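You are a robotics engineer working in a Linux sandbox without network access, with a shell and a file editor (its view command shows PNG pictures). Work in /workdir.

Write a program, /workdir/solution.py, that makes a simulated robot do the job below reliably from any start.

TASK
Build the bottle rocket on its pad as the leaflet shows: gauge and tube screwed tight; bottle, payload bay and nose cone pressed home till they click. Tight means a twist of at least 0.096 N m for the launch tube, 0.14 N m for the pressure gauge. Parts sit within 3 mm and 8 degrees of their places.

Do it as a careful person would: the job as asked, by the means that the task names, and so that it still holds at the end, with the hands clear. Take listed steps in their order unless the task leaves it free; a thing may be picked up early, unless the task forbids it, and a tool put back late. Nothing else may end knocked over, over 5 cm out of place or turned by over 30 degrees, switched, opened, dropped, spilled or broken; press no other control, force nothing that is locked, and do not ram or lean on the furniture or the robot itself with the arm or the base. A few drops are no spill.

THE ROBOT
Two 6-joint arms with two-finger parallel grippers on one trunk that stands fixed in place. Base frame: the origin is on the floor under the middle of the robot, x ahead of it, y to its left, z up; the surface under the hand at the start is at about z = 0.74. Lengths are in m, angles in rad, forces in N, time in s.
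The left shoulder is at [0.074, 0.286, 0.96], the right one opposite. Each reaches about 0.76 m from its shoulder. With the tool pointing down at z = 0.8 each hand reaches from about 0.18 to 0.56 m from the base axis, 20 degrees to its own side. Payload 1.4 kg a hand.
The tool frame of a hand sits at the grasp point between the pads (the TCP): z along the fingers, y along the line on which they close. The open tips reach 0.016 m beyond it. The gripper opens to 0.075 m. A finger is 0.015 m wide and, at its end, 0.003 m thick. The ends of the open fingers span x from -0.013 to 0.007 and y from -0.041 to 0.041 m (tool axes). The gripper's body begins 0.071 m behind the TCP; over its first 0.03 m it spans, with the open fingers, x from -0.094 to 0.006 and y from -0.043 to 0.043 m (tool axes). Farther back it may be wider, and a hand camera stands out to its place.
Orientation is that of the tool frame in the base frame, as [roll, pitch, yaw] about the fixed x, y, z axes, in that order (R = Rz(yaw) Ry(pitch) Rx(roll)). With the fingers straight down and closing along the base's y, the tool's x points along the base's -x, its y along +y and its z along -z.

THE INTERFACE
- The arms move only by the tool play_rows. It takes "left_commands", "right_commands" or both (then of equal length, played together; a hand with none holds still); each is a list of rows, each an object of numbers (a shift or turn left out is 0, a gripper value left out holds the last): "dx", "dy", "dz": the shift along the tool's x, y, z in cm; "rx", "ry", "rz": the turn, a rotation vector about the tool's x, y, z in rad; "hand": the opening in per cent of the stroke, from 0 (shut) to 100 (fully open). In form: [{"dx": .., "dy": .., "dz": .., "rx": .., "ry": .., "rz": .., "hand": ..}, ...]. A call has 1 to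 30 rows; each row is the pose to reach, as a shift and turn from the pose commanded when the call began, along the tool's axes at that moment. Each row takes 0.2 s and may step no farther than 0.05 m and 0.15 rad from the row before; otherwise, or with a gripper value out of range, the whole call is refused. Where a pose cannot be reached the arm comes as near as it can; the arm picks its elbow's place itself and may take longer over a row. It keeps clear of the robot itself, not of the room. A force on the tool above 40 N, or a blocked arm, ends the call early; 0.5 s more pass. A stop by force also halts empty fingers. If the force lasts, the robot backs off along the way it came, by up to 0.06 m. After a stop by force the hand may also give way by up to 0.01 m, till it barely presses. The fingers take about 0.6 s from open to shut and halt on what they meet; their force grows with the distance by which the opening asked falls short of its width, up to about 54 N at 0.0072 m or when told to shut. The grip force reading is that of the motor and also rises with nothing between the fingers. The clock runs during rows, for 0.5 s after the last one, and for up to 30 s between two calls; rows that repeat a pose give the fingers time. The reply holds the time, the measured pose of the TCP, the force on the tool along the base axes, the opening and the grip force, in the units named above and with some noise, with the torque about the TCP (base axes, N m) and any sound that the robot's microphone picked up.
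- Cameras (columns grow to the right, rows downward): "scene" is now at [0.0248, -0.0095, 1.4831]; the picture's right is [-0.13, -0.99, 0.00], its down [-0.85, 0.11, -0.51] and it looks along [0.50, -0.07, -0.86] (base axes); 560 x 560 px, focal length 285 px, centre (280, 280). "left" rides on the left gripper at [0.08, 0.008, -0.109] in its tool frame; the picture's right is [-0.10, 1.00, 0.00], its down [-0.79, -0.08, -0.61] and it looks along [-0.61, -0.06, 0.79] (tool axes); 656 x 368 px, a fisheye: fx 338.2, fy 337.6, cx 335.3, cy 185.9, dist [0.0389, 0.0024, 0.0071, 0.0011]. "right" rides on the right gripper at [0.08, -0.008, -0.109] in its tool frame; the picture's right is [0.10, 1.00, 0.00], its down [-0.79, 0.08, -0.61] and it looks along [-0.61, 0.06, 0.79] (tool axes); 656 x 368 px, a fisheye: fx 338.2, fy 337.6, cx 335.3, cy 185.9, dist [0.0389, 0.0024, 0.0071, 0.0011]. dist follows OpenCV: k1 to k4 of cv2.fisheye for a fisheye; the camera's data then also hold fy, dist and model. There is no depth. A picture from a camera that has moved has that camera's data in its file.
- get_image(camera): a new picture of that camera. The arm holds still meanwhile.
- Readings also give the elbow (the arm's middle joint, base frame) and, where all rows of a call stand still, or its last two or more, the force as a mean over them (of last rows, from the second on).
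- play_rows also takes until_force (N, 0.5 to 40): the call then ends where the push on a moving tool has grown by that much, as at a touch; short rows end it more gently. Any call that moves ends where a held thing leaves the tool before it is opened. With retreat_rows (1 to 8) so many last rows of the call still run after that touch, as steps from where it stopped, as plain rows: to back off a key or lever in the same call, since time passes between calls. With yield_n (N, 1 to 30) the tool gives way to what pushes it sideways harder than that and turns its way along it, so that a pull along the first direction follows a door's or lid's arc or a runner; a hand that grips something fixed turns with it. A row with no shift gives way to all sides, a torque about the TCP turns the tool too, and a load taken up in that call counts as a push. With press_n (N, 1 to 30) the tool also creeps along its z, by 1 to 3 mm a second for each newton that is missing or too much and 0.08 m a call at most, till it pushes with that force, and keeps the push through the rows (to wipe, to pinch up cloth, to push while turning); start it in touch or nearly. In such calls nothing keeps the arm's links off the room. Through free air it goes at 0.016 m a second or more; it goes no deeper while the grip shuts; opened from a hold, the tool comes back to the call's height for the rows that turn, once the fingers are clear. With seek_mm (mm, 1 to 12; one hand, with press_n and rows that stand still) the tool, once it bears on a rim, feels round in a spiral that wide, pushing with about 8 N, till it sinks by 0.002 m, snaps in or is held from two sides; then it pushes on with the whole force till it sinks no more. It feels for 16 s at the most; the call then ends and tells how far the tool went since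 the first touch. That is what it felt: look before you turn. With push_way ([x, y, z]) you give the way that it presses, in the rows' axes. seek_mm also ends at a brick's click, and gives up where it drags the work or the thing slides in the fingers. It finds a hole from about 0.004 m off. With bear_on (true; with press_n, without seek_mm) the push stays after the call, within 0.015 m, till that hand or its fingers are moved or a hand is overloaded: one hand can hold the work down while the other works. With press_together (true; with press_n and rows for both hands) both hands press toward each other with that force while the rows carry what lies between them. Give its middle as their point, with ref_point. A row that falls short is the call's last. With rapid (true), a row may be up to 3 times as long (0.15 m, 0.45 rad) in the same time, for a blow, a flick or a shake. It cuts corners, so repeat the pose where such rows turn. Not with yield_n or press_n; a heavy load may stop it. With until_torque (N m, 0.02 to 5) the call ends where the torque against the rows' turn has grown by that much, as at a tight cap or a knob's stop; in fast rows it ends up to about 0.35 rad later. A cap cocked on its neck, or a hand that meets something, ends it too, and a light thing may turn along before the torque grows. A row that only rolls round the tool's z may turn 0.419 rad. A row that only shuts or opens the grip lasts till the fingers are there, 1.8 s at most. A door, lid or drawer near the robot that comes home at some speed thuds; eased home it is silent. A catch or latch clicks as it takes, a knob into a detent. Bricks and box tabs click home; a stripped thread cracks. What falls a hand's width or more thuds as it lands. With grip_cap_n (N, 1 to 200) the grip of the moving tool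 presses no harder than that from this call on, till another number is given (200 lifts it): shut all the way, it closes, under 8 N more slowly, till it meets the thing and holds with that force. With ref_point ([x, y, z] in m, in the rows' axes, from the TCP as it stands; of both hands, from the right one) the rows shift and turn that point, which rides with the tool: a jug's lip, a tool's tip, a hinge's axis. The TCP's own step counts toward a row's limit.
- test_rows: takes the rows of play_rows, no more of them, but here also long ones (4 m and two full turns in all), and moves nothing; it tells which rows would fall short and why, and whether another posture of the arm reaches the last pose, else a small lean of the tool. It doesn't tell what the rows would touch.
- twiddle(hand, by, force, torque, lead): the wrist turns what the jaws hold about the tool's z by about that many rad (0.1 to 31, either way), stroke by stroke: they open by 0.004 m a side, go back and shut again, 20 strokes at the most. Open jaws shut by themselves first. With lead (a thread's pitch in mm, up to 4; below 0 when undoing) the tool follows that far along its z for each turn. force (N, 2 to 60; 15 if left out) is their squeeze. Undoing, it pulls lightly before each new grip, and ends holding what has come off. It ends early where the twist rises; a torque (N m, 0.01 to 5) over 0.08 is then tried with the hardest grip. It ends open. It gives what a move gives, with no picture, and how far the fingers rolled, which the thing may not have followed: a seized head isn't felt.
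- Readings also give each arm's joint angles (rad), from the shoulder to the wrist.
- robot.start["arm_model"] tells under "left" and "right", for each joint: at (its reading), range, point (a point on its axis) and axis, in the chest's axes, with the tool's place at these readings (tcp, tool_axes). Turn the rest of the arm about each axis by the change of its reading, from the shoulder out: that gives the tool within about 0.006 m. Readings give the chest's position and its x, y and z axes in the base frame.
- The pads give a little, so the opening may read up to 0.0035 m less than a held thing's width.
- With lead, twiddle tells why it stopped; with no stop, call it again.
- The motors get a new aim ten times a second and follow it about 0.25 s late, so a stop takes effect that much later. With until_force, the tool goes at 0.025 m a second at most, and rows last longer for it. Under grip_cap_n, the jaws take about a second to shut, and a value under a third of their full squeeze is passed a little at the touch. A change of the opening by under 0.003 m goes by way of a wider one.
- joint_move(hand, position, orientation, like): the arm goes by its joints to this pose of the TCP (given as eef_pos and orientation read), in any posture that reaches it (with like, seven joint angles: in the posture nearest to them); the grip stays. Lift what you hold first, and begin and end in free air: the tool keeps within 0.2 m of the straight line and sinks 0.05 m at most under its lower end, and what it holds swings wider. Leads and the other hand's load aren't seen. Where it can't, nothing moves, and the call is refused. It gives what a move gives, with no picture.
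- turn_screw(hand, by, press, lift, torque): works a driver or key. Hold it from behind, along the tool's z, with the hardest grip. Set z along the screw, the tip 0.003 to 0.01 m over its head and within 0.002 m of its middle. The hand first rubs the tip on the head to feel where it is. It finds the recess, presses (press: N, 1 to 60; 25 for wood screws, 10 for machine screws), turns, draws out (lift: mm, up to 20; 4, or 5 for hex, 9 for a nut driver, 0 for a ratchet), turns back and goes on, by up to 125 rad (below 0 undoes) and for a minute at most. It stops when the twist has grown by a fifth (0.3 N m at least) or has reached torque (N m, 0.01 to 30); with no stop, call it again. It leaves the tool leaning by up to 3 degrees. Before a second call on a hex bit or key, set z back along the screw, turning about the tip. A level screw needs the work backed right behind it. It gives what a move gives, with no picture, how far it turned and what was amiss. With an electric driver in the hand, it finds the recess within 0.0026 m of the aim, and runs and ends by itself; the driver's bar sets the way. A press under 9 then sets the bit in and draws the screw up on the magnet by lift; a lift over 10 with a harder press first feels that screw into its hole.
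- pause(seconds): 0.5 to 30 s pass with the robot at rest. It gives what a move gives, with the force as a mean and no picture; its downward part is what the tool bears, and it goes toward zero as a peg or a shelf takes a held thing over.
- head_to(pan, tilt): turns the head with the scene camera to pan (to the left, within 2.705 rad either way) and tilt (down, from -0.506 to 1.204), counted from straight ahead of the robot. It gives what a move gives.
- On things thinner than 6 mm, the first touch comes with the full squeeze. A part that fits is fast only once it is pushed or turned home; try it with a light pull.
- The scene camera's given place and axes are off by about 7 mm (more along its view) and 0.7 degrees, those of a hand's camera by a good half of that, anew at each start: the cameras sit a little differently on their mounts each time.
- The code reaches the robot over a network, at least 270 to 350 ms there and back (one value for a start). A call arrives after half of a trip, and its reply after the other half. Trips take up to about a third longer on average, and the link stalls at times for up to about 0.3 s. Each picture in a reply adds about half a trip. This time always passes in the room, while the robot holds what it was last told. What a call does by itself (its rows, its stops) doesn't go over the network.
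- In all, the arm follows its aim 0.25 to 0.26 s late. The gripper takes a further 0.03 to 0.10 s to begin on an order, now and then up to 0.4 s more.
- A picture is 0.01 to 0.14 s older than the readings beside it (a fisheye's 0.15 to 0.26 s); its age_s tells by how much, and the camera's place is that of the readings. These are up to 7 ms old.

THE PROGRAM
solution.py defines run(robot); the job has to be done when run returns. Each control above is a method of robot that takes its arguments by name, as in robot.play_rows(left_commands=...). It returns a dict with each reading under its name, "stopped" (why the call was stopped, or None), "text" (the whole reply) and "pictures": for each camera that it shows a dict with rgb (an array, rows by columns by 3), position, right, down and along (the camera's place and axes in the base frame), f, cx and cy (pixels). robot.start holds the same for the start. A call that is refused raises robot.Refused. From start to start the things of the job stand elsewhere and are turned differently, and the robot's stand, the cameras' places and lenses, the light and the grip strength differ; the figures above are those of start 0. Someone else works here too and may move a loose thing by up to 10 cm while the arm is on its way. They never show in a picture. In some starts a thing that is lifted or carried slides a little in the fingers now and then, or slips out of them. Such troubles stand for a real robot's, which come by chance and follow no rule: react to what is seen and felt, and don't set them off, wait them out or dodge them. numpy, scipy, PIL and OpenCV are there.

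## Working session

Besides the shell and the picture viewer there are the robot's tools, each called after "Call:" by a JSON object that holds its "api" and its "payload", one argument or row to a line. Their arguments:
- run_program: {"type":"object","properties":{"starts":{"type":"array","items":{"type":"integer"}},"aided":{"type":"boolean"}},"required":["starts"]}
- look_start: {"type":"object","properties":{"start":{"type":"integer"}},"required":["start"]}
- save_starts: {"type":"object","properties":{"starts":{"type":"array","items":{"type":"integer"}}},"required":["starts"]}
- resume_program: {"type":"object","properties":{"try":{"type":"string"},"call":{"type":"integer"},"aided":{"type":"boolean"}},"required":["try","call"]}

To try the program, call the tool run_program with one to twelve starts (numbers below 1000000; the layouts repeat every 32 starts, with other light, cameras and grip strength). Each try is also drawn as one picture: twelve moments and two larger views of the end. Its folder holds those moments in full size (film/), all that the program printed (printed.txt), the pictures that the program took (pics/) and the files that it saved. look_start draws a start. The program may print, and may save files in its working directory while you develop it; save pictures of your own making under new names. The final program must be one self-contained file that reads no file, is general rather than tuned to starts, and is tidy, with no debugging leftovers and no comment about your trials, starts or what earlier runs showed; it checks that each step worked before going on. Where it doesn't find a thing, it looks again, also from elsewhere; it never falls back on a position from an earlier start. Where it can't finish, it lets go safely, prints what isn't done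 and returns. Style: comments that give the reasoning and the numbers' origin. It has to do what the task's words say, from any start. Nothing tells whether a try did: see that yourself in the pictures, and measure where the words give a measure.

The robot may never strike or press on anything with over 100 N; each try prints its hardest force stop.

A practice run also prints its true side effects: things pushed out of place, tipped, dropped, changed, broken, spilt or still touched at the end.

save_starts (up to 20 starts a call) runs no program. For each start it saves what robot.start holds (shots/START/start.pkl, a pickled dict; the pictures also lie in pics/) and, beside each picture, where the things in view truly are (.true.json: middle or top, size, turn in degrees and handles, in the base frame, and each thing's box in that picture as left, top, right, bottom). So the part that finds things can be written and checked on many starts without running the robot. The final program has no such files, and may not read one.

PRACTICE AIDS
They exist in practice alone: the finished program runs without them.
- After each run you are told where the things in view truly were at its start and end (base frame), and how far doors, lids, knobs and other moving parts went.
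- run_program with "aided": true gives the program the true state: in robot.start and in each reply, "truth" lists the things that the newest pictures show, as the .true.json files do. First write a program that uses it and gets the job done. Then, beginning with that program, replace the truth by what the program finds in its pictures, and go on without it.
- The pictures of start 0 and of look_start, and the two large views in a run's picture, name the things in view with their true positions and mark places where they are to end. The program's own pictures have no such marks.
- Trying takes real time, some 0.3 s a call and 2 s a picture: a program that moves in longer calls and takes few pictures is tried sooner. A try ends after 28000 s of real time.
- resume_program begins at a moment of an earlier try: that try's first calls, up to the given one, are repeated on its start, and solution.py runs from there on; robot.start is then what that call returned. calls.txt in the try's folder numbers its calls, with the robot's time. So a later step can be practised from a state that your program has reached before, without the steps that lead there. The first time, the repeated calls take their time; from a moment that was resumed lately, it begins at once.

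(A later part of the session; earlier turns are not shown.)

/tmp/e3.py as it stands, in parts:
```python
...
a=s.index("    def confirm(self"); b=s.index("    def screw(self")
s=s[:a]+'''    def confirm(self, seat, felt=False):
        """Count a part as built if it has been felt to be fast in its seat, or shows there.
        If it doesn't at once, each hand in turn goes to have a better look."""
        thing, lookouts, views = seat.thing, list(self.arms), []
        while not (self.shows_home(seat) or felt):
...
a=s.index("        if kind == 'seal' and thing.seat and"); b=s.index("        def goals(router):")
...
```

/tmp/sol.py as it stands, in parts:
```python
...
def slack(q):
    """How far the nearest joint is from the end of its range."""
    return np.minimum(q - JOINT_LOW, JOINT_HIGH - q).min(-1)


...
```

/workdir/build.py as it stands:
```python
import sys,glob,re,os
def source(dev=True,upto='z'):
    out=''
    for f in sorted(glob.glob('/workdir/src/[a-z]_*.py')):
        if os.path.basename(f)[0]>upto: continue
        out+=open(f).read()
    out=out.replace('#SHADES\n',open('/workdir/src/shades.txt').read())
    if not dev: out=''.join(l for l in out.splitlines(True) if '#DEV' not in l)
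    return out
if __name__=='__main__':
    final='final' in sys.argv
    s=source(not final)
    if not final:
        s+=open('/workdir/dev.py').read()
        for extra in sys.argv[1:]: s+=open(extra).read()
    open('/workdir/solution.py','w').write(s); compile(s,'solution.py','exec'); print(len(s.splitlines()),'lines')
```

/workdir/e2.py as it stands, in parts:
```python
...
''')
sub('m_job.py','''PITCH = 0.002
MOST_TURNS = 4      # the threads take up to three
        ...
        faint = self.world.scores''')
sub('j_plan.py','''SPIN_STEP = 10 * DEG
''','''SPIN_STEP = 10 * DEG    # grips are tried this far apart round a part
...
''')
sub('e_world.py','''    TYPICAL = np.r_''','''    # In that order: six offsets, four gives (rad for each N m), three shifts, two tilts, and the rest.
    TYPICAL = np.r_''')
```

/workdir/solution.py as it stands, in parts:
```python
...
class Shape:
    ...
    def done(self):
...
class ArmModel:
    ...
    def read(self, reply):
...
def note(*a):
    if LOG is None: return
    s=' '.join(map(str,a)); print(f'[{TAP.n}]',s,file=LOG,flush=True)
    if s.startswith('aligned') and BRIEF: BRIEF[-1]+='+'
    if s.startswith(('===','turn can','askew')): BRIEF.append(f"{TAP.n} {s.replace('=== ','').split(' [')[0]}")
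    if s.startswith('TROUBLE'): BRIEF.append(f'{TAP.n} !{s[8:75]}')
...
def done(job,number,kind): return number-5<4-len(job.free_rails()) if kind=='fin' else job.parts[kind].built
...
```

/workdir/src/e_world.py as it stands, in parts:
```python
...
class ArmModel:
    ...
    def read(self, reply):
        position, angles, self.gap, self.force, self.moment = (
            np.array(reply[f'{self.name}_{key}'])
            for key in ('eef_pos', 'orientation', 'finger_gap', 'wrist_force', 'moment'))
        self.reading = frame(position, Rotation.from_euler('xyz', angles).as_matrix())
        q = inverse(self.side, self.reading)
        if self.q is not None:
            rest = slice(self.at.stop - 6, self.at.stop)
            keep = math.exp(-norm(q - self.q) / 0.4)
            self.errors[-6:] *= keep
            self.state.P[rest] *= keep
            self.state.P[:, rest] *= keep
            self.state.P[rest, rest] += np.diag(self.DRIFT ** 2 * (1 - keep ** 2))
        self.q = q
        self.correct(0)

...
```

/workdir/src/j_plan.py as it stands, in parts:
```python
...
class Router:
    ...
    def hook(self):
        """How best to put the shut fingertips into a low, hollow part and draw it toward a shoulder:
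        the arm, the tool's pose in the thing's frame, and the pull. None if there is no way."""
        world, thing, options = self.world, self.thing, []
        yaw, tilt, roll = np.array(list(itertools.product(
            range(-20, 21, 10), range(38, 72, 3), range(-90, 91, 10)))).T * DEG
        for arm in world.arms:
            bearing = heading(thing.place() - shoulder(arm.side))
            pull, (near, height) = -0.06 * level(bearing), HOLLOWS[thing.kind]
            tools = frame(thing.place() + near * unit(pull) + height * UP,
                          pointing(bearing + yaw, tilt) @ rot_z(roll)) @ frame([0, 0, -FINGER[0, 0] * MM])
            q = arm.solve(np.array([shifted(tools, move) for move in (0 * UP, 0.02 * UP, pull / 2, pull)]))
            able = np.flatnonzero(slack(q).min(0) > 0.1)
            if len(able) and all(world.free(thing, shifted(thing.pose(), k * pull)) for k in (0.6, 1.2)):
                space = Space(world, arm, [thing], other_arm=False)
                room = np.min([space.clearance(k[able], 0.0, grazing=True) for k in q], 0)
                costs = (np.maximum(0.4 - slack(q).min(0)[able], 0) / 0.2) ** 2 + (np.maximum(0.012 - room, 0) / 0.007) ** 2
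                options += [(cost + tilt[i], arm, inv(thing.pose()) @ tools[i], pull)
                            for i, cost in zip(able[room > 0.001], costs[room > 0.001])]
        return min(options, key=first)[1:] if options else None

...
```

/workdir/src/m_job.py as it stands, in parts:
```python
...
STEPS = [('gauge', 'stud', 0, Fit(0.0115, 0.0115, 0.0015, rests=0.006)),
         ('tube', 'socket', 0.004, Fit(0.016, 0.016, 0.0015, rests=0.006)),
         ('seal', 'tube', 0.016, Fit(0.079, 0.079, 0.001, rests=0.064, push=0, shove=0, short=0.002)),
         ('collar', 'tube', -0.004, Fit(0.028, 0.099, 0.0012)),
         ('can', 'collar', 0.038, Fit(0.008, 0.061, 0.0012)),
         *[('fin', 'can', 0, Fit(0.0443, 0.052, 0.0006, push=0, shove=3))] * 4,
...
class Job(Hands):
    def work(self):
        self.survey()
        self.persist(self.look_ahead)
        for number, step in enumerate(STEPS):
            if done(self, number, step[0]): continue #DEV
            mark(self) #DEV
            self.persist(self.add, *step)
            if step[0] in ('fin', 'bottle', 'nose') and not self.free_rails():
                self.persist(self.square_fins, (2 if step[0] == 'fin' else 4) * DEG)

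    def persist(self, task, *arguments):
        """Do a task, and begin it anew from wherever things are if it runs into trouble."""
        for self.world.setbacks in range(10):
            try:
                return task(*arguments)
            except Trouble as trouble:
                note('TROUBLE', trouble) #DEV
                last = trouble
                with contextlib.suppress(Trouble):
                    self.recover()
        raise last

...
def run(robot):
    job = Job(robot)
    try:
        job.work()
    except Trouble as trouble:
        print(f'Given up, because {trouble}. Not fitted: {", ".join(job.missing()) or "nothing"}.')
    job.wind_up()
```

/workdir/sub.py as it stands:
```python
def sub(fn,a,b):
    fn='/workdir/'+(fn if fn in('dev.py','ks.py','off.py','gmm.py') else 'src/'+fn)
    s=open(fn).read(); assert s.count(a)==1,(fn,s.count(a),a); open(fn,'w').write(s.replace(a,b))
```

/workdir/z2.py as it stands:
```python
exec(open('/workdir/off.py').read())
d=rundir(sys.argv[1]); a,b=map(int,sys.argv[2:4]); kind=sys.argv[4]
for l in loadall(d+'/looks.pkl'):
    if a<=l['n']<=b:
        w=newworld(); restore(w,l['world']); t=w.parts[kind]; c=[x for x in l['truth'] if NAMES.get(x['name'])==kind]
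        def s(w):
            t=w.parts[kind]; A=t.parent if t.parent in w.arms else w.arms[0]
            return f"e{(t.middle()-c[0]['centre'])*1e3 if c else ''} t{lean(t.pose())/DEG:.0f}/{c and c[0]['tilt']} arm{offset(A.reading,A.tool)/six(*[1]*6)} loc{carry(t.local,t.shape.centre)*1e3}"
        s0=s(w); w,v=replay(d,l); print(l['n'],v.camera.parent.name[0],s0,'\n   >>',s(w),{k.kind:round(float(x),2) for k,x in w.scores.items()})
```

```bash
cd /workdir; cat > /tmp/p.py <<'E'
from sub import sub
sub('j_plan.py', """                costs = (np.maximum(0.4 - slack(q).min(0)[able], 0) / 0.2) ** 2 + (np.maximum(0.012 - room, 0) / 0.007) ** 2
""", """                costs = ((np.maximum(0.4 - slack(q).min(0)[able], 0) / 0.2) ** 2
                         + (np.maximum(0.012 - room, 0) / 0.007) ** 2)
""")
E
python3 /tmp/p.py; grep -h "look . | socket.*tube" runs/063_start*/log.txt | awk '{for(i=1;i<=NF;i++) if($i=="socket") printf "%s ", $(i+1)}'; echo; export OMP_NUM_THREADS=1 OPENBLAS_NUM_THREADS=1; python3 build.py; cat y6.py | head -30; grep -n "Fit" -A14 src/j_plan.py | head -50; timeout 100 python3 z2.py 063_start238 1335 1356 chute | cut -c1-200
```

```text
0.94 0.92 0.88 0.93 0.78 0.89 0.89 0.95 0.69 0.91 0.85 0.81 0.75 0.90 0.72 nan 1.14 0.69 0.84 0.71 0.90 0.85 0.90 0.83 0.81 nan nan 0.81 0.56 0.71 nan nan 0.68 nan 0.72 nan nan 0.69 nan 0.72 0.91 0.79 0.54 0.80 0.59 0.95 1.15 0.75 0.86 0.79 0.69 0.67 1.00 0.66 0.68 0.70 0.83 0.64 0.75 0.85 0.88 0.65 0.64 0.61 
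3099 lines
exec(open('/workdir/off.py').read())
d=rundir('063_start243'); L={l['n']:l for l in loadall(d+'/looks.pkl')}
o=World.which_way_up
def ww(s,thing,T,views,support=None):
    r=o(s,thing,T,views,support); print(thing.kind,thing.touched,'support',support,len(views[0].support(thing,s.bodies(views[0].camera))),s.merits,r is not None); return r
World.which_way_up=ww
for n in (910,916,920,925): print(n); replay(d,L[n])
123:class Fit:
124-    """How a part goes onto its base. Heights are those of its foot over its seat, in m."""
125-    mouth: float        # where the close fit begins
126-    clear: float        # where it is above everything
127-    play: float         # how far off it may be at the mouth and still go in
128-    rests: float = 0    # where the hand leaves off lowering it
129-    push: float = 3     # the force, in N, with which it is pressed down there
130-    shove: float = 4    # the force with which it is helped on if it sticks before that
131-    snaps: bool = False
132-    short: float = 0    # how far short of the middle it is brought to the mouth
133-
134-    def gate(self):
135-        """The height at which the part has to be in line."""
136-        return self.clear if self.clear < self.mouth + 0.01 else self.mouth
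137-
--
139:SET_DOWN, INTO_RACK = Fit(0.011, 0.004, 0.004, push=1), Fit(0.009, 0.009, 0.0015, push=1)
140-HOVER = 0.018       # how far over everything a part arrives; more than the arms' errors in height
141-COCKED = 6 * DEG    # the task allows 8 degrees
142-
143-
144-@dataclass
145-class Station:
146-    """A pose in which a thing is taken or left, and what that costs with each arm and grip."""
147-    pose: np.ndarray
148-    cost: np.ndarray    # by arm and grip
149-    spin: np.ndarray    # by arm and grip: the best turn of the thing about its own axis
150-    base: Thing = None  # what it rests on there
151:    fit: Fit = None
152-    giver: Arm = None   # for a station in the air: the arm that hands the thing to the other
153-    turn: float = 0     # how far the base has to be turned first
154-
155-
156-class Router:
157-    """Plans how one thing gets from where it is to where it belongs."""
158-
159-    def __init__(self, world, thing, held_by=None, odd=False):
160-        """held_by is the grip in which the thing is now. With odd, odd grips may be used to take it."""
161-        self.world, self.thing, self.in_hand = world, thing, bool(held_by)
162-        extra = []
163-        if held_by:
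164-            extra = [dataclasses.replace(held_by, pose=inv(thing.local), cost=0)]
165-        elif odd:
1335 r e[  7.5 -11.4   2.2] t0/0 arm[  7.9 -18.9  -5.6  -1.    2.6  -1.6] loc[ 2.3 -0.   8.7] 
   >> e[  7.5 -11.6   1.8] t1/0 arm[  8.  -19.1  -6.   -1.    2.6  -1.6] loc[ 2.3 -0.   8.6] {'chute': 0.84, 'ballast': 0.81}
1338 l e[  7.5 -12.6   1.8] t1/0 arm[  8.  -19.1  -6.   -1.    2.6  -1.6] loc[ 2.3 -0.   8.6] 
   >> e[  7.5 -12.7   1.9] t1/0 arm[  8.1 -19.2  -5.9  -1.    2.6  -1.6] loc[ 2.3 -0.   8.5] {'pad': 0.53, 'chute': 0.64, 'ballast': -0.05}
1341 r e[  7.7 -11.2   1.5] t0/1 arm[  8.  -19.1  -6.1  -1.1   2.6  -1.6] loc[ 2.3 -0.   8.5] 
   >> e[  7.9 -11.5   1.4] t0/1 arm[  8.3 -19.4  -6.2  -1.    2.6  -1.6] loc[ 2.4 -0.   8.5] {'chute': 0.82, 'ballast': 0.82}
1342 l e[  7.9 -12.5   1.4] t0/1 arm[  8.3 -19.4  -6.2  -1.    2.6  -1.6] loc[ 2.4 -0.   8.5] 
   >> e[  8.  -12.4   1.3] t0/1 arm[  8.3 -19.3  -6.2  -1.    2.6  -1.6] loc[ 2.4 -0.   8.5] {'pad': 0.54, 'ballast': -0.0, 'chute': -0.09}
1350 r e[16.7 -9.   9.9] t1/1 arm[  7.2 -18.3  -5.7  -1.    2.6  -1.6] loc[-10.4  -0.    5.6] 
   >> e[  7.4 -11.7   0.6] t3/1 arm[  6.7 -17.7  -5.9  -1.    2.6  -1.6] loc[ 2.2 -0.   9. ] {'chute': 0.88, 'ballast': 0.6}
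1351 l e[  7.4 -11.7   0.6] t3/1 arm[  6.7 -17.7  -5.9  -1.    2.6  -1.6] loc[ 2.2 -0.   9. ] 
   >> e[  7.2 -11.8   0.8] t3/1 arm[  6.7 -17.7  -5.8  -1.    2.6  -1.6] loc[ 2.4 -0.1  8.7] {'pad': 0.54, 'chute': 0.6, 'ballast': 0.02}
1354 r e[  7.1 -12.7  -0. ] t1/1 arm[  7.  -18.1  -6.3  -1.    2.6  -1.5] loc[ 2.4 -0.1  8.7] 
   >> e[  7.4 -12.4   0.7] t0/1 arm[  7.3 -17.7  -5.6  -1.    2.6  -1.5] loc[ 2.3 -0.   8.7] {'chute': 0.8, 'ballast': 0.81}
1355 l e[  7.4 -12.4   0.7] t0/1 arm[  7.3 -17.7  -5.6  -1.    2.6  -1.5] loc[ 2.3 -0.   8.7] 
   >> e[  7.4 -12.4   0.6] t0/1 arm[  7.3 -17.7  -5.7  -1.    2.6  -1.5] loc[ 2.3 -0.   8.7] {'pad': 0.56, 'chute': 0.65, 'ballast': -0.03}
```

```bash
cd /workdir; export OMP_NUM_THREADS=1 OPENBLAS_NUM_THREADS=1; timeout 200 python3 y6.py | cut -c1-260; python3 build.py final; python3 -m pyflakes solution.py 2>&1 | head; awk 'length>120' solution.py | head -5; grep -n "DEV\|note(\|truth\|open(" solution.py | head; python3 -c "import solution" && echo ok; cat build.py
```

```text
910
916
ballast False support 0.3175818136651288 127 [(0, 0, 0.57, 20), (180, -95, 0.57, 0), (0, 0, 0.55, 25), (90, -130, 0.0, 0), (90, -170, 0.0, 0), (90, 10, 0.0, 0)] True
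920
925
2970 lines
python3.13: No module named pyflakes
1626:    """The poses given to these methods are where the tool is to be in truth."""
ok
import sys,glob,re,os
def source(dev=True,upto='z'):
    out=''
    for f in sorted(glob.glob('/workdir/src/[a-z]_*.py')):
        if os.path.basename(f)[0]>upto: continue
        out+=open(f).read()
    out=out.replace('#SHADES\n',open('/workdir/src/shades.txt').read())
    if not dev: out=''.join(l for l in out.splitlines(True) if '#DEV' not in l)
    return out
if __name__=='__main__':
    final='final' in sys.argv
    s=source(not final)
    if not final:
        s+=open('/workdir/dev.py').read()
        for extra in sys.argv[1:]: s+=open(extra).read()
    open('/workdir/solution.py','w').write(s); compile(s,'solution.py','exec'); print(len(s.splitlines()),'lines')
```

```bash
cd /workdir; ls runs/063_start240 | head; head -c 1500 runs/063_start240/calls.txt; ls runs/063_start240/pics | wc -l; cat > /tmp/undef.py <<'E'
import ast,builtins,sys
src=open('/workdir/solution.py').read(); t=ast.parse(src)
stores={n.id for n in ast.walk(t) if isinstance(n,ast.Name) and not isinstance(n.ctx,ast.Load)}
stores|={n.name for n in ast.walk(t) if isinstance(n,(ast.FunctionDef,ast.ClassDef))}|{n.arg for n in ast.walk(t) if isinstance(n,ast.arg)}
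stores|={(a.asname or a.name).split('.')[0] for n in ast.walk(t) if isinstance(n,(ast.Import,ast.ImportFrom)) for a in n.names}
stores|={n.name for n in ast.walk(t) if isinstance(n,ast.ExceptHandler) and n.name}
loads={n.id for n in ast.walk(t) if isinstance(n,ast.Name) and isinstance(n.ctx,ast.Load)}
print('undefined',loads-stores-set(dir(builtins)))
attrl={n.attr for n in ast.walk(t) if isinstance(n,ast.Attribute) and isinstance(n.ctx,ast.Load)}
print('unused',stores-loads-attrl)
attrs={n.attr for n in ast.walk(t) if isinstance(n,ast.Attribute) and not isinstance(n.ctx,ast.Load)}
print('attr unused',attrs-attrl)
selfl={n.attr for n in ast.walk(t) if isinstance(n,ast.Attribute) and isinstance(n.ctx,ast.Load) and isinstance(n.value,ast.Name) and n.value.id in('self','world','thing','arm','seat')}
print('attr undefined',selfl-attrs-stores)
for f in ast.walk(t):
    if isinstance(f,ast.FunctionDef):
        s={n.id for n in ast.walk(f) if isinstance(n,ast.Name) and isinstance(n.ctx,ast.Store)}; l={n.id for n in ast.walk(f) if isinstance(n,ast.Name) and isinstance(n.ctx,ast.Load)}
        if s-l-{'_'}: print(f.name,s-l-{'_'})
E
python3 /tmp/undef.py
```

```text
calls.txt
film
film.png
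log.txt
looks.pkl
marks.pkl
moves.pkl
pics
printed.txt
solution.py
1 1.3 s head_to
2 4.2 s play_rows
3 6.8 s play_rows
4 7.1 s get_image
5 11.0 s play_rows
6 11.3 s get_image
7 14.8 s play_rows
8 15.1 s get_image
9 17.9 s play_rows
10 18.2 s get_image
11 21.0 s play_rows
12 21.3 s get_image
13 23.4 s play_rows
14 23.8 s get_image
15 26.1 s play_rows
16 26.4 s get_image
17 29.8 s play_rows
18 32.1 s play_rows
19 32.4 s get_image
20 35.8 s play_rows
21 36.1 s get_image
22 38.8 s play_rows
23 39.1 s get_image
24 41.9 s play_rows
25 42.2 s get_image
26 44.5 s play_rows
27 44.8 s get_image
28 47.0 s play_rows
29 47.3 s get_image
30 65.9 s play_rows
31 68.3 s play_rows
32 68.6 s get_image
33 70.0 s play_rows
34 71.0 s play_rows
35 72.2 s play_rows
36 73.8 s play_rows
37 74.8 s play_rows
38 75.8 s play_rows
39 77.0 s play_rows
40 78.0 s play_rows
41 78.3 s get_image
42 79.6 s play_rows
43 82.6 s play_rows
44 84.2 s play_rows
45 84.6 s get_image
46 89.8 s play_rows
47 90.1 s get_image
48 91.6 s play_rows
49 92.6 s play_rows
50 98.3 s play_rows
51 98.6 s get_image
52 99.5 s get_image
53 101.0 s play_rows
54 102.1 s play_rows
55 102.4 s get_image
56 103.2 s get_image
57 104.8 s play_rows
58 105.8 s play_rows
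59 106.8 s play_rows
60 107.9 s play_rows
61 109.1 s play_rows
62 114.5 s play_rows
63 123.0 s play_rows
64 124.5 s play_rows
65 125.5 s play_rows
66 126.9 s play_rows
67 128.5 s play_rows
68 128.8 s get_image
69 135.8 s play_rows
70 136.1 s get_image
71 137.5 s play_rows
72 138.5 s play_rows
73 139.7 s play_rows
74 141.3 s play_rows
75 141.6 s ge424
undefined set()
unused {'_', 'number'}
attr unused {'force', 'moment'}
attr undefined set()
work {'number'}
```

```bash
cd /workdir; cat > /tmp/p.py <<'E'
from sub import sub
sub('m_job.py', """        for number, step in enumerate(STEPS):
            if done(self, number, step[0]): continue #DEV
""", """        for step in STEPS:
            self.number = getattr(self, 'number', -1) + 1 #DEV
            if done(self, self.number, step[0]): continue #DEV
""")
sub('m_job.py', """                note('TROUBLE', trouble) #DEV
""", """                note('TROUBLE', trouble) #DEV
                print(f'Setback: {trouble}.')
""")
sub('m_job.py', """        job.work()
""", """        job.work()
        print('The rocket is built.')
""")
sub('e_world.py', """        position, angles, self.gap, self.force, self.moment = (
            np.array(reply[f'{self.name}_{key}'])
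            for key in ('eef_pos', 'orientation', 'finger_gap', 'wrist_force', 'moment'))
""", """        position, angles, self.gap = (np.array(reply[f'{self.name}_{key}'])
                                      for key in ('eef_pos', 'orientation', 'finger_gap'))
        self.force, self.moment = (np.array(reply[f'{self.name}_{key}']) for key in ('wrist_force', 'moment')) #DEV
""")
E
python3 /tmp/p.py; python3 build.py final; python3 /tmp/undef.py; python3 -c "import solution" && echo ok; grep -n "\.force\|\.moment" solution.py; cp solution.py old/final_064.py; head -50 solution.py
```

```text
2971 lines
undefined set()
unused {'_'}
attr unused set()
attr undefined set()
ok
"""Build the bottle rocket on its pad, in the order that the leaflet gives.

The joints are soft and their readings are off by up to some centimetres, while the parts fit within
a millimetre. So nothing is done blind:

* Every thing has a simple solid model. Each picture is held against a drawing of these models: by
  colours to find a thing, by edges to place it. One Kalman filter keeps the things' places, the
  cameras' mounts and the arms' errors in agreement with all that has been seen.
* A router picks the arm and the grip for each part. Where no one grip can take a part all the way,
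  it is set down or handed over in between.
* A part is lowered in small steps while the free hand's camera watches from the side.
* Each step is checked: a grip by the fingers' opening, a thread by its twist, a snap by its click,
  and a part's seat by a look. A step that fails raises Trouble; the hands are then freed, what is
  missing is sought anew, and the step is tried again. If it keeps failing, the program puts down
  what it holds and prints what is not done.

Lengths are in m and angles in rad, unless a comment says otherwise. Places are in the base frame.
"""

import contextlib
import dataclasses
import functools
import itertools
import math
import operator
from dataclasses import dataclass

import cv2
import numpy as np
from scipy.ndimage import minimum_filter1d
from scipy.sparse.csgraph import dijkstra
from scipy.spatial import ConvexHull
from scipy.spatial.distance import cdist
from scipy.spatial.transform import Rotation

MM = 1e-3
DEG = math.pi / 180
TURN = 2 * math.pi
TABLE = 0.74
UP = np.array([0.0, 0.0, 1.0])


class Trouble(Exception):
    """A step did not go as planned; it may be tried again."""


# ---------------------------------------------------------------------------
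# Rigid motions, as 4 x 4 matrices (most helpers take stacks of them too)
# ---------------------------------------------------------------------------
```

Call:
{"api": "run_program", "payload": {
  "starts": [2037,2038,2039,2040,2041,2042,2043,2044,2045,2046,2047,2048],
  "aided": false
}}

```text
start 2037: the program ran to its end; ended at 1527 s after 947 calls; force stops 0; side effects: none; picture: runs/064_start2037/film.png
truly, at the start (base frame, m): launch pad middle [0.404, 0.006, 0.761], turned -178.0 degrees; neck seal middle [0.29, 0.365, 0.744], turned -162.0 degrees; release collar middle [0.3, 0.185, 0.763], turned 68.0 degrees; fin can middle [0.381, 0.357, 0.771], turned 63.0 degrees; rocket fin middle [0.247, -0.167, 0.778], turned -85.0 degrees; rocket fin middle [0.289, -0.163, 0.778], turned -85.0 degrees; rocket fin middle [0.331, -0.16, 0.778], turned -85.0 degrees; rocket fin middle [0.373, -0.156, 0.778], turned -85.0 degrees; ballast weight middle [0.279, -0.305, 0.749], turned 21.0 degrees; rolled parachute middle [0.464, -0.239, 0.757], turned 86.0 degrees; launch tube middle [0.578, 0.279, 0.793], turned -64.0 degrees; rocket bottle middle [0.47, 0.143, 0.809], turned -5.0 degrees; payload bay middle [0.471, -0.396, 0.756], turned -169.0 degrees; nose cone middle [0.488, -0.136, 0.786], turned 13.0 degrees; pressure gauge middle [0.447, 0.217, 0.754], turned -170.0 degrees; fin holder middle [0.31, -0.159, 0.747], turned -85.0 degrees
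truly, at the end (base frame, m): launch pad middle [0.404, 0.006, 0.761], turned -178.0 degrees; release collar middle [0.442, 0.007, 0.785], turned 39.0 degrees; fin can middle [0.442, 0.007, 0.831], turned -180.0 degrees; rocket fin middle [0.5, 0.008, 0.844], turned 0.0 degrees; rocket fin middle [0.442, 0.065, 0.844], turned 90.0 degrees; rocket fin middle [0.442, -0.051, 0.844], turned -90.0 degrees; rocket fin middle [0.384, 0.007, 0.844], turned -180.0 degrees; launch tube middle [0.442, 0.007, 0.814], turned -38.0 degrees; rocket bottle middle [0.442, 0.007, 0.86], turned -27.0 degrees; payload bay middle [0.442, 0.007, 0.924], turned -125.0 degrees; nose cone middle [0.442, 0.007, 0.979], turned 35.0 degrees; pressure gauge middle [0.331, 0.038, 0.776], turned 136.0 degrees
Setback: the seal is no longer between the fingers.
The rocket is built.

start 2038: the program ran to its end; ended at 1825 s after 1018 calls; force stops 0; side effects: none; picture: runs/064_start2038/film.png
truly, at the start (base frame, m): launch pad middle [0.487, 0.051, 0.761], turned -89.0 degrees; neck seal middle [0.201, 0.229, 0.744], turned 156.0 degrees; release collar middle [0.239, 0.399, 0.763], turned 82.0 degrees; fin can middle [0.319, 0.033, 0.771], turned -55.0 degrees; rocket fin middle [0.205, -0.141, 0.778], turned -85.0 degrees; rocket fin middle [0.247, -0.137, 0.778], turned -85.0 degrees; rocket fin middle [0.288, -0.133, 0.778], turned -85.0 degrees; rocket fin middle [0.33, -0.13, 0.778], turned -85.0 degrees; ballast weight middle [0.207, 0.113, 0.749], turned 94.0 degrees; rolled parachute middle [0.271, -0.266, 0.757], turned -147.0 degrees; launch tube middle [0.386, 0.336, 0.793], turned -102.0 degrees; rocket bottle middle [0.31, 0.157, 0.809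], turned -164.0 degrees; payload bay middle [0.291, -0.383, 0.756], turned -67.0 degrees; nose cone middle [0.406, -0.28, 0.786], turned 45.0 degrees; pressure gauge middle [0.219, 0.3, 0.754], turned 25.0 degrees; fin holder middle [0.267, -0.133, 0.747], turned -85.0 degrees
truly, at the end (base frame, m): launch pad middle [0.487, 0.052, 0.761], turned -89.0 degrees; release collar middle [0.487, 0.089, 0.785], turned 147.0 degrees; fin can middle [0.487, 0.088, 0.831], turned 0.0 degrees; rocket fin middle [0.487, 0.146, 0.844], turned 90.0 degrees; rocket fin middle [0.486, 0.03, 0.844], turned -90.0 degrees; rocket fin middle [0.545, 0.088, 0.844], turned 0.0 degrees; rocket fin middle [0.429, 0.089, 0.844], turned 180.0 degrees; launch tube middle [0.487, 0.089, 0.814], turned -99.0 degrees; rocket bottle middle [0.487, 0.088, 0.86], turned 151.0 degrees; payload bay middle [0.487, 0.088, 0.924], turned -72.0 degrees; nose cone middle [0.487, 0.088, 0.979], turned 30.0 degrees; pressure gauge middle [0.453, -0.021, 0.776], turned -147.0 degrees; bottle holder middle [0.396, 0.385, 0.751], turned -102.0 degrees
Setback: the seal is no longer between the fingers.
Setback: the seal does not sit in its place.
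Setback: the seal does not sit in its place.
Setback: the can is not well between the fingers.
Setback: the can is not well between the fingers.
Setback: the can is not well between the fingers.
Setback: the can is not well between the fingers.
The rocket is built.

start 2039: the program ran to its end; ended at 1686 s after 1030 calls; force stops 0; side effects: none; picture: runs/064_start2039/film.png
truly, at the start (base frame, m): launch pad middle [0.494, 0.093, 0.761], turned 157.0 degrees; neck seal middle [0.434, 0.278, 0.744], turned 33.0 degrees; release collar middle [0.318, 0.297, 0.763], turned -48.0 degrees; fin can middle [0.342, 0.426, 0.771], turned -70.0 degrees; rocket fin middle [0.335, -0.122, 0.778], turned -75.0 degrees; rocket fin middle [0.375, -0.112, 0.778], turned -75.0 degrees; rocket fin middle [0.416, -0.101, 0.778], turned -75.0 degrees; rocket fin middle [0.457, -0.091, 0.778], turned -75.0 degrees; ballast weight middle [0.303, 0.036, 0.749], turned 104.0 degrees; rolled parachute middle [0.462, -0.226, 0.757], turned -125.0 degrees; launch tube middle [0.474, 0.355, 0.793], turned -81.0 degrees; rocket bottle middle [0.669, 0.313, 0.809], turned -102.0 degrees; payload bay middle [0.592, -0.066, 0.756], turned 90.0 degrees; nose cone middle [0.32, -0.273, 0.786], turned 12.0 degrees; pressure gauge middle [0.771, 0.334, 0.754], turned 22.0 degrees; fin holder middle [0.395, -0.104, 0.747], turned -75.0 degrees
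truly, at the end (base frame, m): launch pad middle [0.494, 0.093, 0.761], turned 157.0 degrees; release collar middle [0.529, 0.078, 0.785], turned -161.0 degrees; fin can middle [0.529, 0.078, 0.831], turned 67.0 degrees; rocket fin middle [0.552, 0.132, 0.844], turned 67.0 degrees; rocket fin middle [0.583, 0.056, 0.844], turned -23.0 degrees; rocket fin middle [0.476, 0.101, 0.844], turned 157.0 degrees; rocket fin middle [0.507, 0.025, 0.844], turned -113.0 degrees; launch tube middle [0.529, 0.079, 0.814], turned -72.0 degrees; rocket bottle middle [0.529, 0.078, 0.86], turned -123.0 degrees; payload bay middle [0.529, 0.078, 0.924], turned 84.0 degrees; nose cone middle [0.529, 0.078, 0.979], turned 52.0 degrees; pressure gauge middle [0.441, 0.154, 0.776], turned 64.0 degrees; bottle holder middle [0.466, 0.405, 0.751], turned -82.0 degrees
The rocket is built.

start 2040: the program ran to its end; ended at 1319 s after 822 calls; force stops 0; side effects: none; picture: runs/064_start2040/film.png
truly, at the start (base frame, m): launch pad middle [0.326, 0.043, 0.761], turned -90.0 degrees; neck seal middle [0.521, 0.049, 0.744], turned -57.0 degrees; release collar middle [0.187, -0.003, 0.763], turned 34.0 degrees; fin can middle [0.376, 0.3, 0.771], turned -82.0 degrees; rocket fin middle [0.286, -0.184, 0.778], turned -89.0 degrees; rocket fin middle [0.328, -0.183, 0.778], turned -89.0 degrees; rocket fin middle [0.37, -0.182, 0.778], turned -89.0 degrees; rocket fin middle [0.412, -0.181, 0.778], turned -89.0 degrees; ballast weight middle [0.2, -0.182, 0.749], turned -58.0 degrees; rolled parachute middle [0.448, -0.26, 0.757], turned 69.0 degrees; launch tube middle [0.498, 0.206, 0.793], turned -114.0 degrees; rocket bottle middle [0.382, 0.401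, 0.809], turned -126.0 degrees; payload bay middle [0.516, -0.166, 0.756], turned -168.0 degrees; nose cone middle [0.31, -0.405, 0.786], turned 169.0 degrees; pressure gauge middle [0.478, -0.037, 0.754], turned 169.0 degrees; fin holder middle [0.349, -0.18, 0.747], turned -89.0 degrees
truly, at the end (base frame, m): launch pad middle [0.326, 0.043, 0.761], turned -90.0 degrees; release collar middle [0.327, 0.081, 0.785], turned 82.0 degrees; fin can middle [0.327, 0.081, 0.831], turned 0.0 degrees; rocket fin middle [0.327, 0.139, 0.844], turned 90.0 degrees; rocket fin middle [0.385, 0.082, 0.844], turned 0.0 degrees; rocket fin middle [0.269, 0.081, 0.844], turned -180.0 degrees; rocket fin middle [0.327, 0.023, 0.844], turned -90.0 degrees; launch tube middle [0.326, 0.081, 0.814], turned -100.0 degrees; rocket bottle middle [0.327, 0.081, 0.86], turned 171.0 degrees; payload bay middle [0.327, 0.081, 0.924], turned -126.0 degrees; nose cone middle [0.327, 0.081, 0.979], turned 172.0 degrees; pressure gauge middle [0.291, -0.029, 0.776], turned -135.0 degrees
Setback: the ballast does not sit in its place.
The rocket is built.

start 2041: the program ran to its end; ended at 1331 s after 809 calls; force stops 0; side effects: none; picture: runs/064_start2041/film.png
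truly, at the start (base frame, m): launch pad middle [0.432, 0.056, 0.761], turned -116.0 degrees; neck seal middle [0.645, 0.342, 0.744], turned -170.0 degrees; release collar middle [0.256, -0.031, 0.763], turned 102.0 degrees; fin can middle [0.37, 0.294, 0.771], turned -5.0 degrees; rocket fin middle [0.264, -0.196, 0.778], turned -74.0 degrees; rocket fin middle [0.305, -0.184, 0.778], turned -74.0 degrees; rocket fin middle [0.345, -0.173, 0.778], turned -74.0 degrees; rocket fin middle [0.385, -0.161, 0.778], turned -74.0 degrees; ballast weight middle [0.57, -0.355, 0.749], turned -135.0 degrees; rolled parachute middle [0.48, -0.293, 0.757], turned -137.0 degrees; launch tube middle [0.509, 0.25, 0.793], turned -90.0 degrees; rocket bottle middle [0.495, 0.478, 0.809], turned 174.0 degrees; payload bay middle [0.314, -0.346, 0.756], turned 43.0 degrees; nose cone middle [0.576, -0.249, 0.786], turned -38.0 degrees; pressure gauge middle [0.275, 0.078, 0.754], turned -173.0 degrees; fin holder middle [0.324, -0.176, 0.747], turned -74.0 degrees
truly, at the end (base frame, m): launch pad middle [0.432, 0.056, 0.761], turned -117.0 degrees; release collar middle [0.449, 0.089, 0.785], turned 162.0 degrees; fin can middle [0.449, 0.089, 0.831], turned 153.0 degrees; rocket fin middle [0.397, 0.115, 0.844], turned 153.0 degrees; rocket fin middle [0.475, 0.141, 0.844], turned 63.0 degrees; rocket fin middle [0.501, 0.063, 0.844], turned -27.0 degrees; rocket fin middle [0.422, 0.038, 0.844], turned -117.0 degrees; launch tube middle [0.448, 0.089, 0.814], turned -66.0 degrees; rocket bottle middle [0.449, 0.089, 0.86], turned 124.0 degrees; payload bay middle [0.449, 0.089, 0.924], turned 33.0 degrees; nose cone middle [0.449, 0.089, 0.979], turned -2.0 degrees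; pressure gauge middle [0.368, 0.007, 0.776], turned -152.0 degrees
Setback: the can has moved.
The rocket is built.

start 2042: the program ran to its end; ended at 1468 s after 910 calls; force stops 0; side effects: none; picture: runs/064_start2042/film.png
truly, at the start (base frame, m): launch pad middle [0.459, 0.113, 0.761], turned 168.0 degrees; neck seal middle [0.339, 0.329, 0.744], turned -19.0 degrees; release collar middle [0.45, 0.349, 0.763], turned -92.0 degrees; fin can middle [0.565, 0.545, 0.771], turned -64.0 degrees; rocket fin middle [0.429, -0.104, 0.778], turned -92.0 degrees; rocket fin middle [0.471, -0.105, 0.778], turned -92.0 degrees; rocket fin middle [0.513, -0.106, 0.778], turned -92.0 degrees; rocket fin middle [0.555, -0.108, 0.778], turned -92.0 degrees; ballast weight middle [0.357, -0.1, 0.749], turned -17.0 degrees; rolled parachute middle [0.548, -0.211, 0.757], turned 46.0 degrees; launch tube middle [0.689, 0.293, 0.793], turned -92.0 degrees; rocket bottle middle [0.659, 0.089, 0.809], turned -82.0 degrees; payload bay middle [0.391, -0.321, 0.756], turned -169.0 degrees; nose cone middle [0.653, -0.07, 0.786], turned 93.0 degrees; pressure gauge middle [0.584, 0.389, 0.754], turned 100.0 degrees
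truly, at the end (base frame, m): launch pad middle [0.46, 0.114, 0.761], turned 168.0 degrees; release collar middle [0.497, 0.106, 0.785], turned -129.0 degrees; fin can middle [0.496, 0.106, 0.831], turned 79.0 degrees; rocket fin middle [0.553, 0.095, 0.844], turned -11.0 degrees; rocket fin middle [0.507, 0.163, 0.844], turned 79.0 degrees; rocket fin middle [0.439, 0.117, 0.844], turned 169.0 degrees; rocket fin middle [0.486, 0.049, 0.844], turned -101.0 degrees; launch tube middle [0.496, 0.106, 0.814], turned -82.0 degrees; rocket bottle middle [0.496, 0.106, 0.86], turned -77.0 degrees; payload bay middle [0.496, 0.106, 0.924], turned -81.0 degrees; nose cone middle [0.496, 0.106, 0.979], turned 119.0 degrees; pressure gauge middle [0.396, 0.163, 0.776], turned 90.0 degrees
The rocket is built.

start 2043: the program ran to its end; ended at 1358 s after 813 calls; force stops 0; side effects: none; picture: runs/064_start2043/film.png
truly, at the start (base frame, m): launch pad middle [0.406, -0.078, 0.761], turned -1.0 degrees; neck seal middle [0.594, -0.024, 0.744], turned -53.0 degrees; release collar middle [0.745, 0.137, 0.763], turned 179.0 degrees; fin can middle [0.333, 0.271, 0.771], turned -65.0 degrees; rocket fin middle [0.392, -0.234, 0.778], turned -105.0 degrees; rocket fin middle [0.433, -0.245, 0.778], turned -105.0 degrees; rocket fin middle [0.474, -0.255, 0.778], turned -105.0 degrees; rocket fin middle [0.514, -0.266, 0.778], turned -105.0 degrees; ballast weight middle [0.42, -0.379, 0.749], turned 5.0 degrees; rolled parachute middle [0.307, -0.292, 0.757], turned -115.0 degrees; launch tube middle [0.451, 0.054, 0.793], turned -112.0 degrees; rocket bottle middle [0.652, 0.054, 0.809], turned -130.0 degrees; payload bay middle [0.598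, -0.244, 0.756], turned -30.0 degrees; nose cone middle [0.63, -0.134, 0.786], turned -14.0 degrees; pressure gauge middle [0.47, 0.335, 0.754], turned 66.0 degrees; bottle holder middle [0.47, 0.1, 0.751], turned -112.0 degrees
truly, at the end (base frame, m): launch pad middle [0.406, -0.078, 0.761], turned -1.0 degrees; release collar middle [0.369, -0.077, 0.785], turned 160.0 degrees; fin can middle [0.369, -0.077, 0.831], turned 0.0 degrees; rocket fin middle [0.427, -0.078, 0.844], turned 0.0 degrees; rocket fin middle [0.369, -0.019, 0.844], turned 89.0 degrees; rocket fin middle [0.368, -0.135, 0.844], turned -90.0 degrees; rocket fin middle [0.311, -0.076, 0.844], turned 180.0 degrees; launch tube middle [0.368, -0.077, 0.814], turned -81.0 degrees; rocket bottle middle [0.369, -0.077, 0.86], turned -150.0 degrees; payload bay middle [0.369, -0.077, 0.924], turned 5.0 degrees; nose cone middle [0.369, -0.077, 0.979], turned 11.0 degrees; pressure gauge middle [0.478, -0.114, 0.776], turned 63.0 degrees
The rocket is built.

start 2044: the program ran to its end; ended at 1424 s after 891 calls; force stops 0; side effects: none; picture: runs/064_start2044/film.png
truly, at the start (base frame, m): launch pad middle [0.396, -0.047, 0.761], turned -11.0 degrees; neck seal middle [0.572, -0.021, 0.744], turned 6.0 degrees; release collar middle [0.228, 0.125, 0.763], turned -67.0 degrees; fin can middle [0.395, 0.367, 0.771], turned -74.0 degrees; rocket fin middle [0.289, -0.214, 0.778], turned -89.0 degrees; rocket fin middle [0.331, -0.213, 0.778], turned -89.0 degrees; rocket fin middle [0.373, -0.213, 0.778], turned -89.0 degrees; rocket fin middle [0.415, -0.212, 0.778], turned -89.0 degrees; ballast weight middle [0.215, 0.01, 0.749], turned -26.0 degrees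; rolled parachute middle [0.217, -0.167, 0.757], turned -41.0 degrees; launch tube middle [0.576, 0.225, 0.793], turned -55.0 degrees; rocket bottle middle [0.236, 0.406, 0.809], turned 143.0 degrees; payload bay middle [0.386, 0.15, 0.756], turned 68.0 degrees; nose cone middle [0.462, -0.317, 0.786], turned 65.0 degrees; pressure gauge middle [0.318, 0.254, 0.754], turned -28.0 degrees; fin holder middle [0.352, -0.21, 0.747], turned -89.0 degrees
truly, at the end (base frame, m): launch pad middle [0.396, -0.047, 0.761], turned -10.0 degrees; release collar middle [0.36, -0.04, 0.785], turned -175.0 degrees; fin can middle [0.359, -0.04, 0.831], turned -101.0 degrees; rocket fin middle [0.349, -0.097, 0.844], turned -101.0 degrees; rocket fin middle [0.303, -0.029, 0.844], turned 169.0 degrees; rocket fin middle [0.417, -0.05, 0.844], turned -11.0 degrees; rocket fin middle [0.371, 0.017, 0.844], turned 79.0 degrees; launch tube middle [0.359, -0.04, 0.814], turned -50.0 degrees; rocket bottle middle [0.359, -0.04, 0.86], turned -35.0 degrees; payload bay middle [0.359, -0.04, 0.924], turned 49.0 degrees; nose cone middle [0.359, -0.04, 0.979], turned 111.0 degrees; pressure gauge middle [0.461, -0.095, 0.776], turned -168.0 degrees; fin holder middle [0.347, -0.21, 0.747], turned -88.0 degrees
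Setback: the left arm was stopped: stopped in row 1 (left hand): the held thing left the tool; the commanded pose is now the measured one.
The rocket is built.

start 2045: the program ran to its end; ended at 1531 s after 923 calls; force stops 0; side effects: none; picture: runs/064_start2045/film.png
truly, at the start (base frame, m): launch pad middle [0.44, -0.101, 0.761], turned -91.0 degrees; neck seal middle [0.426, 0.1, 0.744], turned 160.0 degrees; release collar middle [0.304, -0.015, 0.763], turned 85.0 degrees; fin can middle [0.363, 0.289, 0.771], turned 115.0 degrees; rocket fin middle [0.442, -0.336, 0.778], turned -71.0 degrees; rocket fin middle [0.481, -0.322, 0.778], turned -71.0 degrees; rocket fin middle [0.521, -0.308, 0.778], turned -71.0 degrees; rocket fin middle [0.561, -0.294, 0.778], turned -71.0 degrees; ballast weight middle [0.311, -0.415, 0.749], turned -46.0 degrees; rolled parachute middle [0.317, -0.212, 0.757], turned 24.0 degrees; launch tube middle [0.562, 0.136, 0.793], turned -80.0 degrees; rocket bottle middle [0.689, 0.131, 0.809], turned 141.0 degrees; payload bay middle [0.613, -0.062, 0.756], turned 60.0 degrees; nose cone middle [0.469, -0.503, 0.786], turned 98.0 degrees; pressure gauge middle [0.294, 0.079, 0.754], turned 172.0 degrees; bottle holder middle [0.554, 0.185, 0.751], turned -80.0 degrees
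truly, at the end (base frame, m): launch pad middle [0.44, -0.101, 0.761], turned -91.0 degrees; release collar middle [0.441, -0.064, 0.785], turned 93.0 degrees; fin can middle [0.441, -0.063, 0.831], turned -91.0 degrees; rocket fin middle [0.383, -0.063, 0.844], turned 179.0 degrees; rocket fin middle [0.499, -0.064, 0.844], turned -1.0 degrees; rocket fin middle [0.44, -0.121, 0.844], turned -91.0 degrees; rocket fin middle [0.442, -0.005, 0.844], turned 89.0 degrees; launch tube middle [0.44, -0.064, 0.814], turned -60.0 degrees; rocket bottle middle [0.441, -0.063, 0.86], turned 115.0 degrees; payload bay middle [0.441, -0.063, 0.924], turned 34.0 degrees; nose cone middle [0.441, -0.063, 0.979], turned 162.0 degrees; pressure gauge middle [0.404, -0.174, 0.776], turned 176.0 degrees
Setback: the seal does not sit in its place.
Setback: the seal is not where it was.
Setback: the can is not well between the fingers.
The rocket is built.

start 2046: the program ran to its end; ended at 1436 s after 864 calls; force stops 0; side effects: none; picture: runs/064_start2046/film.png
truly, at the start (base frame, m): launch pad middle [0.5, -0.063, 0.761], turned -90.0 degrees; neck seal middle [0.36, -0.06, 0.744], turned 51.0 degrees; release collar middle [0.508, 0.14, 0.763], turned -126.0 degrees; fin can middle [0.463, 0.353, 0.771], turned -62.0 degrees; rocket fin middle [0.361, -0.286, 0.778], turned -90.0 degrees; rocket fin middle [0.403, -0.285, 0.778], turned -90.0 degrees; rocket fin middle [0.445, -0.285, 0.778], turned -90.0 degrees; rocket fin middle [0.487, -0.285, 0.778], turned -90.0 degrees; ballast weight middle [0.581, -0.35, 0.749], turned 64.0 degrees; rolled parachute middle [0.622, -0.074, 0.757], turned 44.0 degrees; launch tube middle [0.644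, 0.145, 0.793], turned -107.0 degrees; rocket bottle middle [0.656, -0.007, 0.809], turned -82.0 degrees; payload bay middle [0.637, -0.222, 0.756], turned 171.0 degrees; nose cone middle [0.506, -0.481, 0.786], turned 69.0 degrees; pressure gauge middle [0.367, 0.14, 0.754], turned 48.0 degrees; fin holder middle [0.424, -0.283, 0.747], turned -90.0 degrees
truly, at the end (base frame, m): launch pad middle [0.5, -0.062, 0.761], turned -90.0 degrees; release collar middle [0.5, -0.025, 0.785], turned -135.0 degrees; fin can middle [0.5, -0.025, 0.831], turned 91.0 degrees; rocket fin middle [0.558, -0.025, 0.844], turned 1.0 degrees; rocket fin middle [0.5, 0.033, 0.844], turned 91.0 degrees; rocket fin middle [0.5, -0.083, 0.844], turned -89.0 degrees; rocket fin middle [0.442, -0.026, 0.844], turned -179.0 degrees; launch tube middle [0.5, -0.025, 0.814], turned -80.0 degrees; rocket bottle middle [0.5, -0.025, 0.86], turned -97.0 degrees; payload bay middle [0.5, -0.025, 0.924], turned -161.0 degrees; nose cone middle [0.5, -0.025, 0.979], turned 126.0 degrees; pressure gauge middle [0.465, -0.135, 0.776], turned 67.0 degrees; fin holder middle [0.42, -0.283, 0.747], turned -90.0 degrees
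Setback: the left arm was stopped: stopped in row 1 (left hand): the held thing left the tool; the commanded pose is now the measured one.
The rocket is built.

start 2047: the program ran to its end; ended at 1716 s after 1124 calls; force stops 0; side effects: none; picture: runs/064_start2047/film.png
truly, at the start (base frame, m): launch pad middle [0.536, 0.055, 0.761], turned 121.0 degrees; neck seal middle [0.706, 0.267, 0.744], turned -89.0 degrees; release collar middle [0.314, 0.396, 0.763], turned 10.0 degrees; fin can middle [0.337, 0.069, 0.771], turned 167.0 degrees; rocket fin middle [0.364, -0.183, 0.778], turned -90.0 degrees; rocket fin middle [0.406, -0.184, 0.778], turned -90.0 degrees; rocket fin middle [0.448, -0.184, 0.778], turned -90.0 degrees; rocket fin middle [0.49, -0.184, 0.778], turned -90.0 degrees; ballast weight middle [0.337, -0.305, 0.749], turned -32.0 degrees; rolled parachute middle [0.296, -0.155, 0.757], turned -147.0 degrees; launch tube middle [0.586, 0.262, 0.793], turned -88.0 degrees; rocket bottle middle [0.45, 0.269, 0.809], turned -70.0 degrees; payload bay middle [0.574, -0.183, 0.756], turned -53.0 degrees; nose cone middle [0.464, -0.303, 0.786], turned 0.0 degrees; pressure gauge middle [0.368, 0.305, 0.754], turned 177.0 degrees; fin holder middle [0.427, -0.181, 0.747], turned -90.0 degrees
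truly, at the end (base frame, m): launch pad middle [0.537, 0.054, 0.761], turned 121.0 degrees; release collar middle [0.556, 0.023, 0.785], turned -153.0 degrees; fin can middle [0.556, 0.022, 0.831], turned -153.0 degrees; rocket fin middle [0.608, 0.048, 0.844], turned 27.0 degrees; rocket fin middle [0.581, -0.03, 0.844], turned -63.0 degrees; rocket fin middle [0.529, 0.073, 0.844], turned 118.0 degrees; rocket fin middle [0.504, -0.004, 0.844], turned -154.0 degrees; launch tube middle [0.556, 0.022, 0.814], turned -119.0 degrees; rocket bottle middle [0.556, 0.022, 0.86], turned -118.0 degrees; payload bay middle [0.556, 0.022, 0.924], turned -35.0 degrees; nose cone middle [0.556, 0.022, 0.979], turned 79.0 degrees; pressure gauge middle [0.529, 0.134, 0.776], turned -90.0 degrees
Setback: the seal does not sit in its place.
Setback: the seal is no longer between the fingers.
Setback: the right arm was stopped: stopped in row 4 (right hand): the held thing left the tool; the commanded pose is now the measured one.
The rocket is built.

start 2048: the program ran to its end; ended at 1399 s after 853 calls; force stops 0; side effects: none; picture: runs/064_start2048/film.png
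truly, at the start (base frame, m): launch pad middle [0.429, -0.077, 0.761], turned -82.0 degrees; neck seal middle [0.291, -0.08, 0.744], turned -3.0 degrees; release collar middle [0.281, 0.035, 0.763], turned -34.0 degrees; fin can middle [0.348, 0.272, 0.771], turned 133.0 degrees; rocket fin middle [0.381, -0.322, 0.778], turned -68.0 degrees; rocket fin middle [0.42, -0.307, 0.778], turned -68.0 degrees; rocket fin middle [0.459, -0.291, 0.778], turned -68.0 degrees; rocket fin middle [0.498, -0.276, 0.778], turned -68.0 degrees; ballast weight middle [0.294, -0.253, 0.749], turned -143.0 degrees; rolled parachute middle [0.301, -0.423, 0.757], turned 114.0 degrees; launch tube middle [0.534, 0.166, 0.793], turned -56.0 degrees; rocket bottle middle [0.66, -0.091, 0.809], turned -107.0 degrees; payload bay middle [0.585, -0.182, 0.756], turned 7.0 degrees; nose cone middle [0.641, -0.321, 0.786], turned 91.0 degrees; pressure gauge middle [0.64, 0.147, 0.754], turned 8.0 degrees; fin holder middle [0.439, -0.297, 0.747], turned -68.0 degrees
truly, at the end (base frame, m): launch pad middle [0.428, -0.077, 0.761], turned -83.0 degrees; release collar middle [0.423, -0.04, 0.785], turned -58.0 degrees; fin can middle [0.423, -0.04, 0.831], turned -174.0 degrees; rocket fin middle [0.48, -0.033, 0.844], turned 6.0 degrees; rocket fin middle [0.365, -0.046, 0.844], turned -174.0 degrees; rocket fin middle [0.416, 0.018, 0.844], turned 96.0 degrees; rocket fin middle [0.429, -0.098, 0.844], turned -84.0 degrees; launch tube middle [0.423, -0.039, 0.814], turned -33.0 degrees; rocket bottle middle [0.423, -0.04, 0.86], turned -85.0 degrees; payload bay middle [0.423, -0.04, 0.924], turned 33.0 degrees; nose cone middle [0.423, -0.04, 0.979], turned 139.0 degrees; pressure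 gauge middle [0.402, -0.153, 0.776], turned 49.0 degrees; fin holder middle [0.437, -0.297, 0.747], turned -68.0 degrees
The rocket is built.
```

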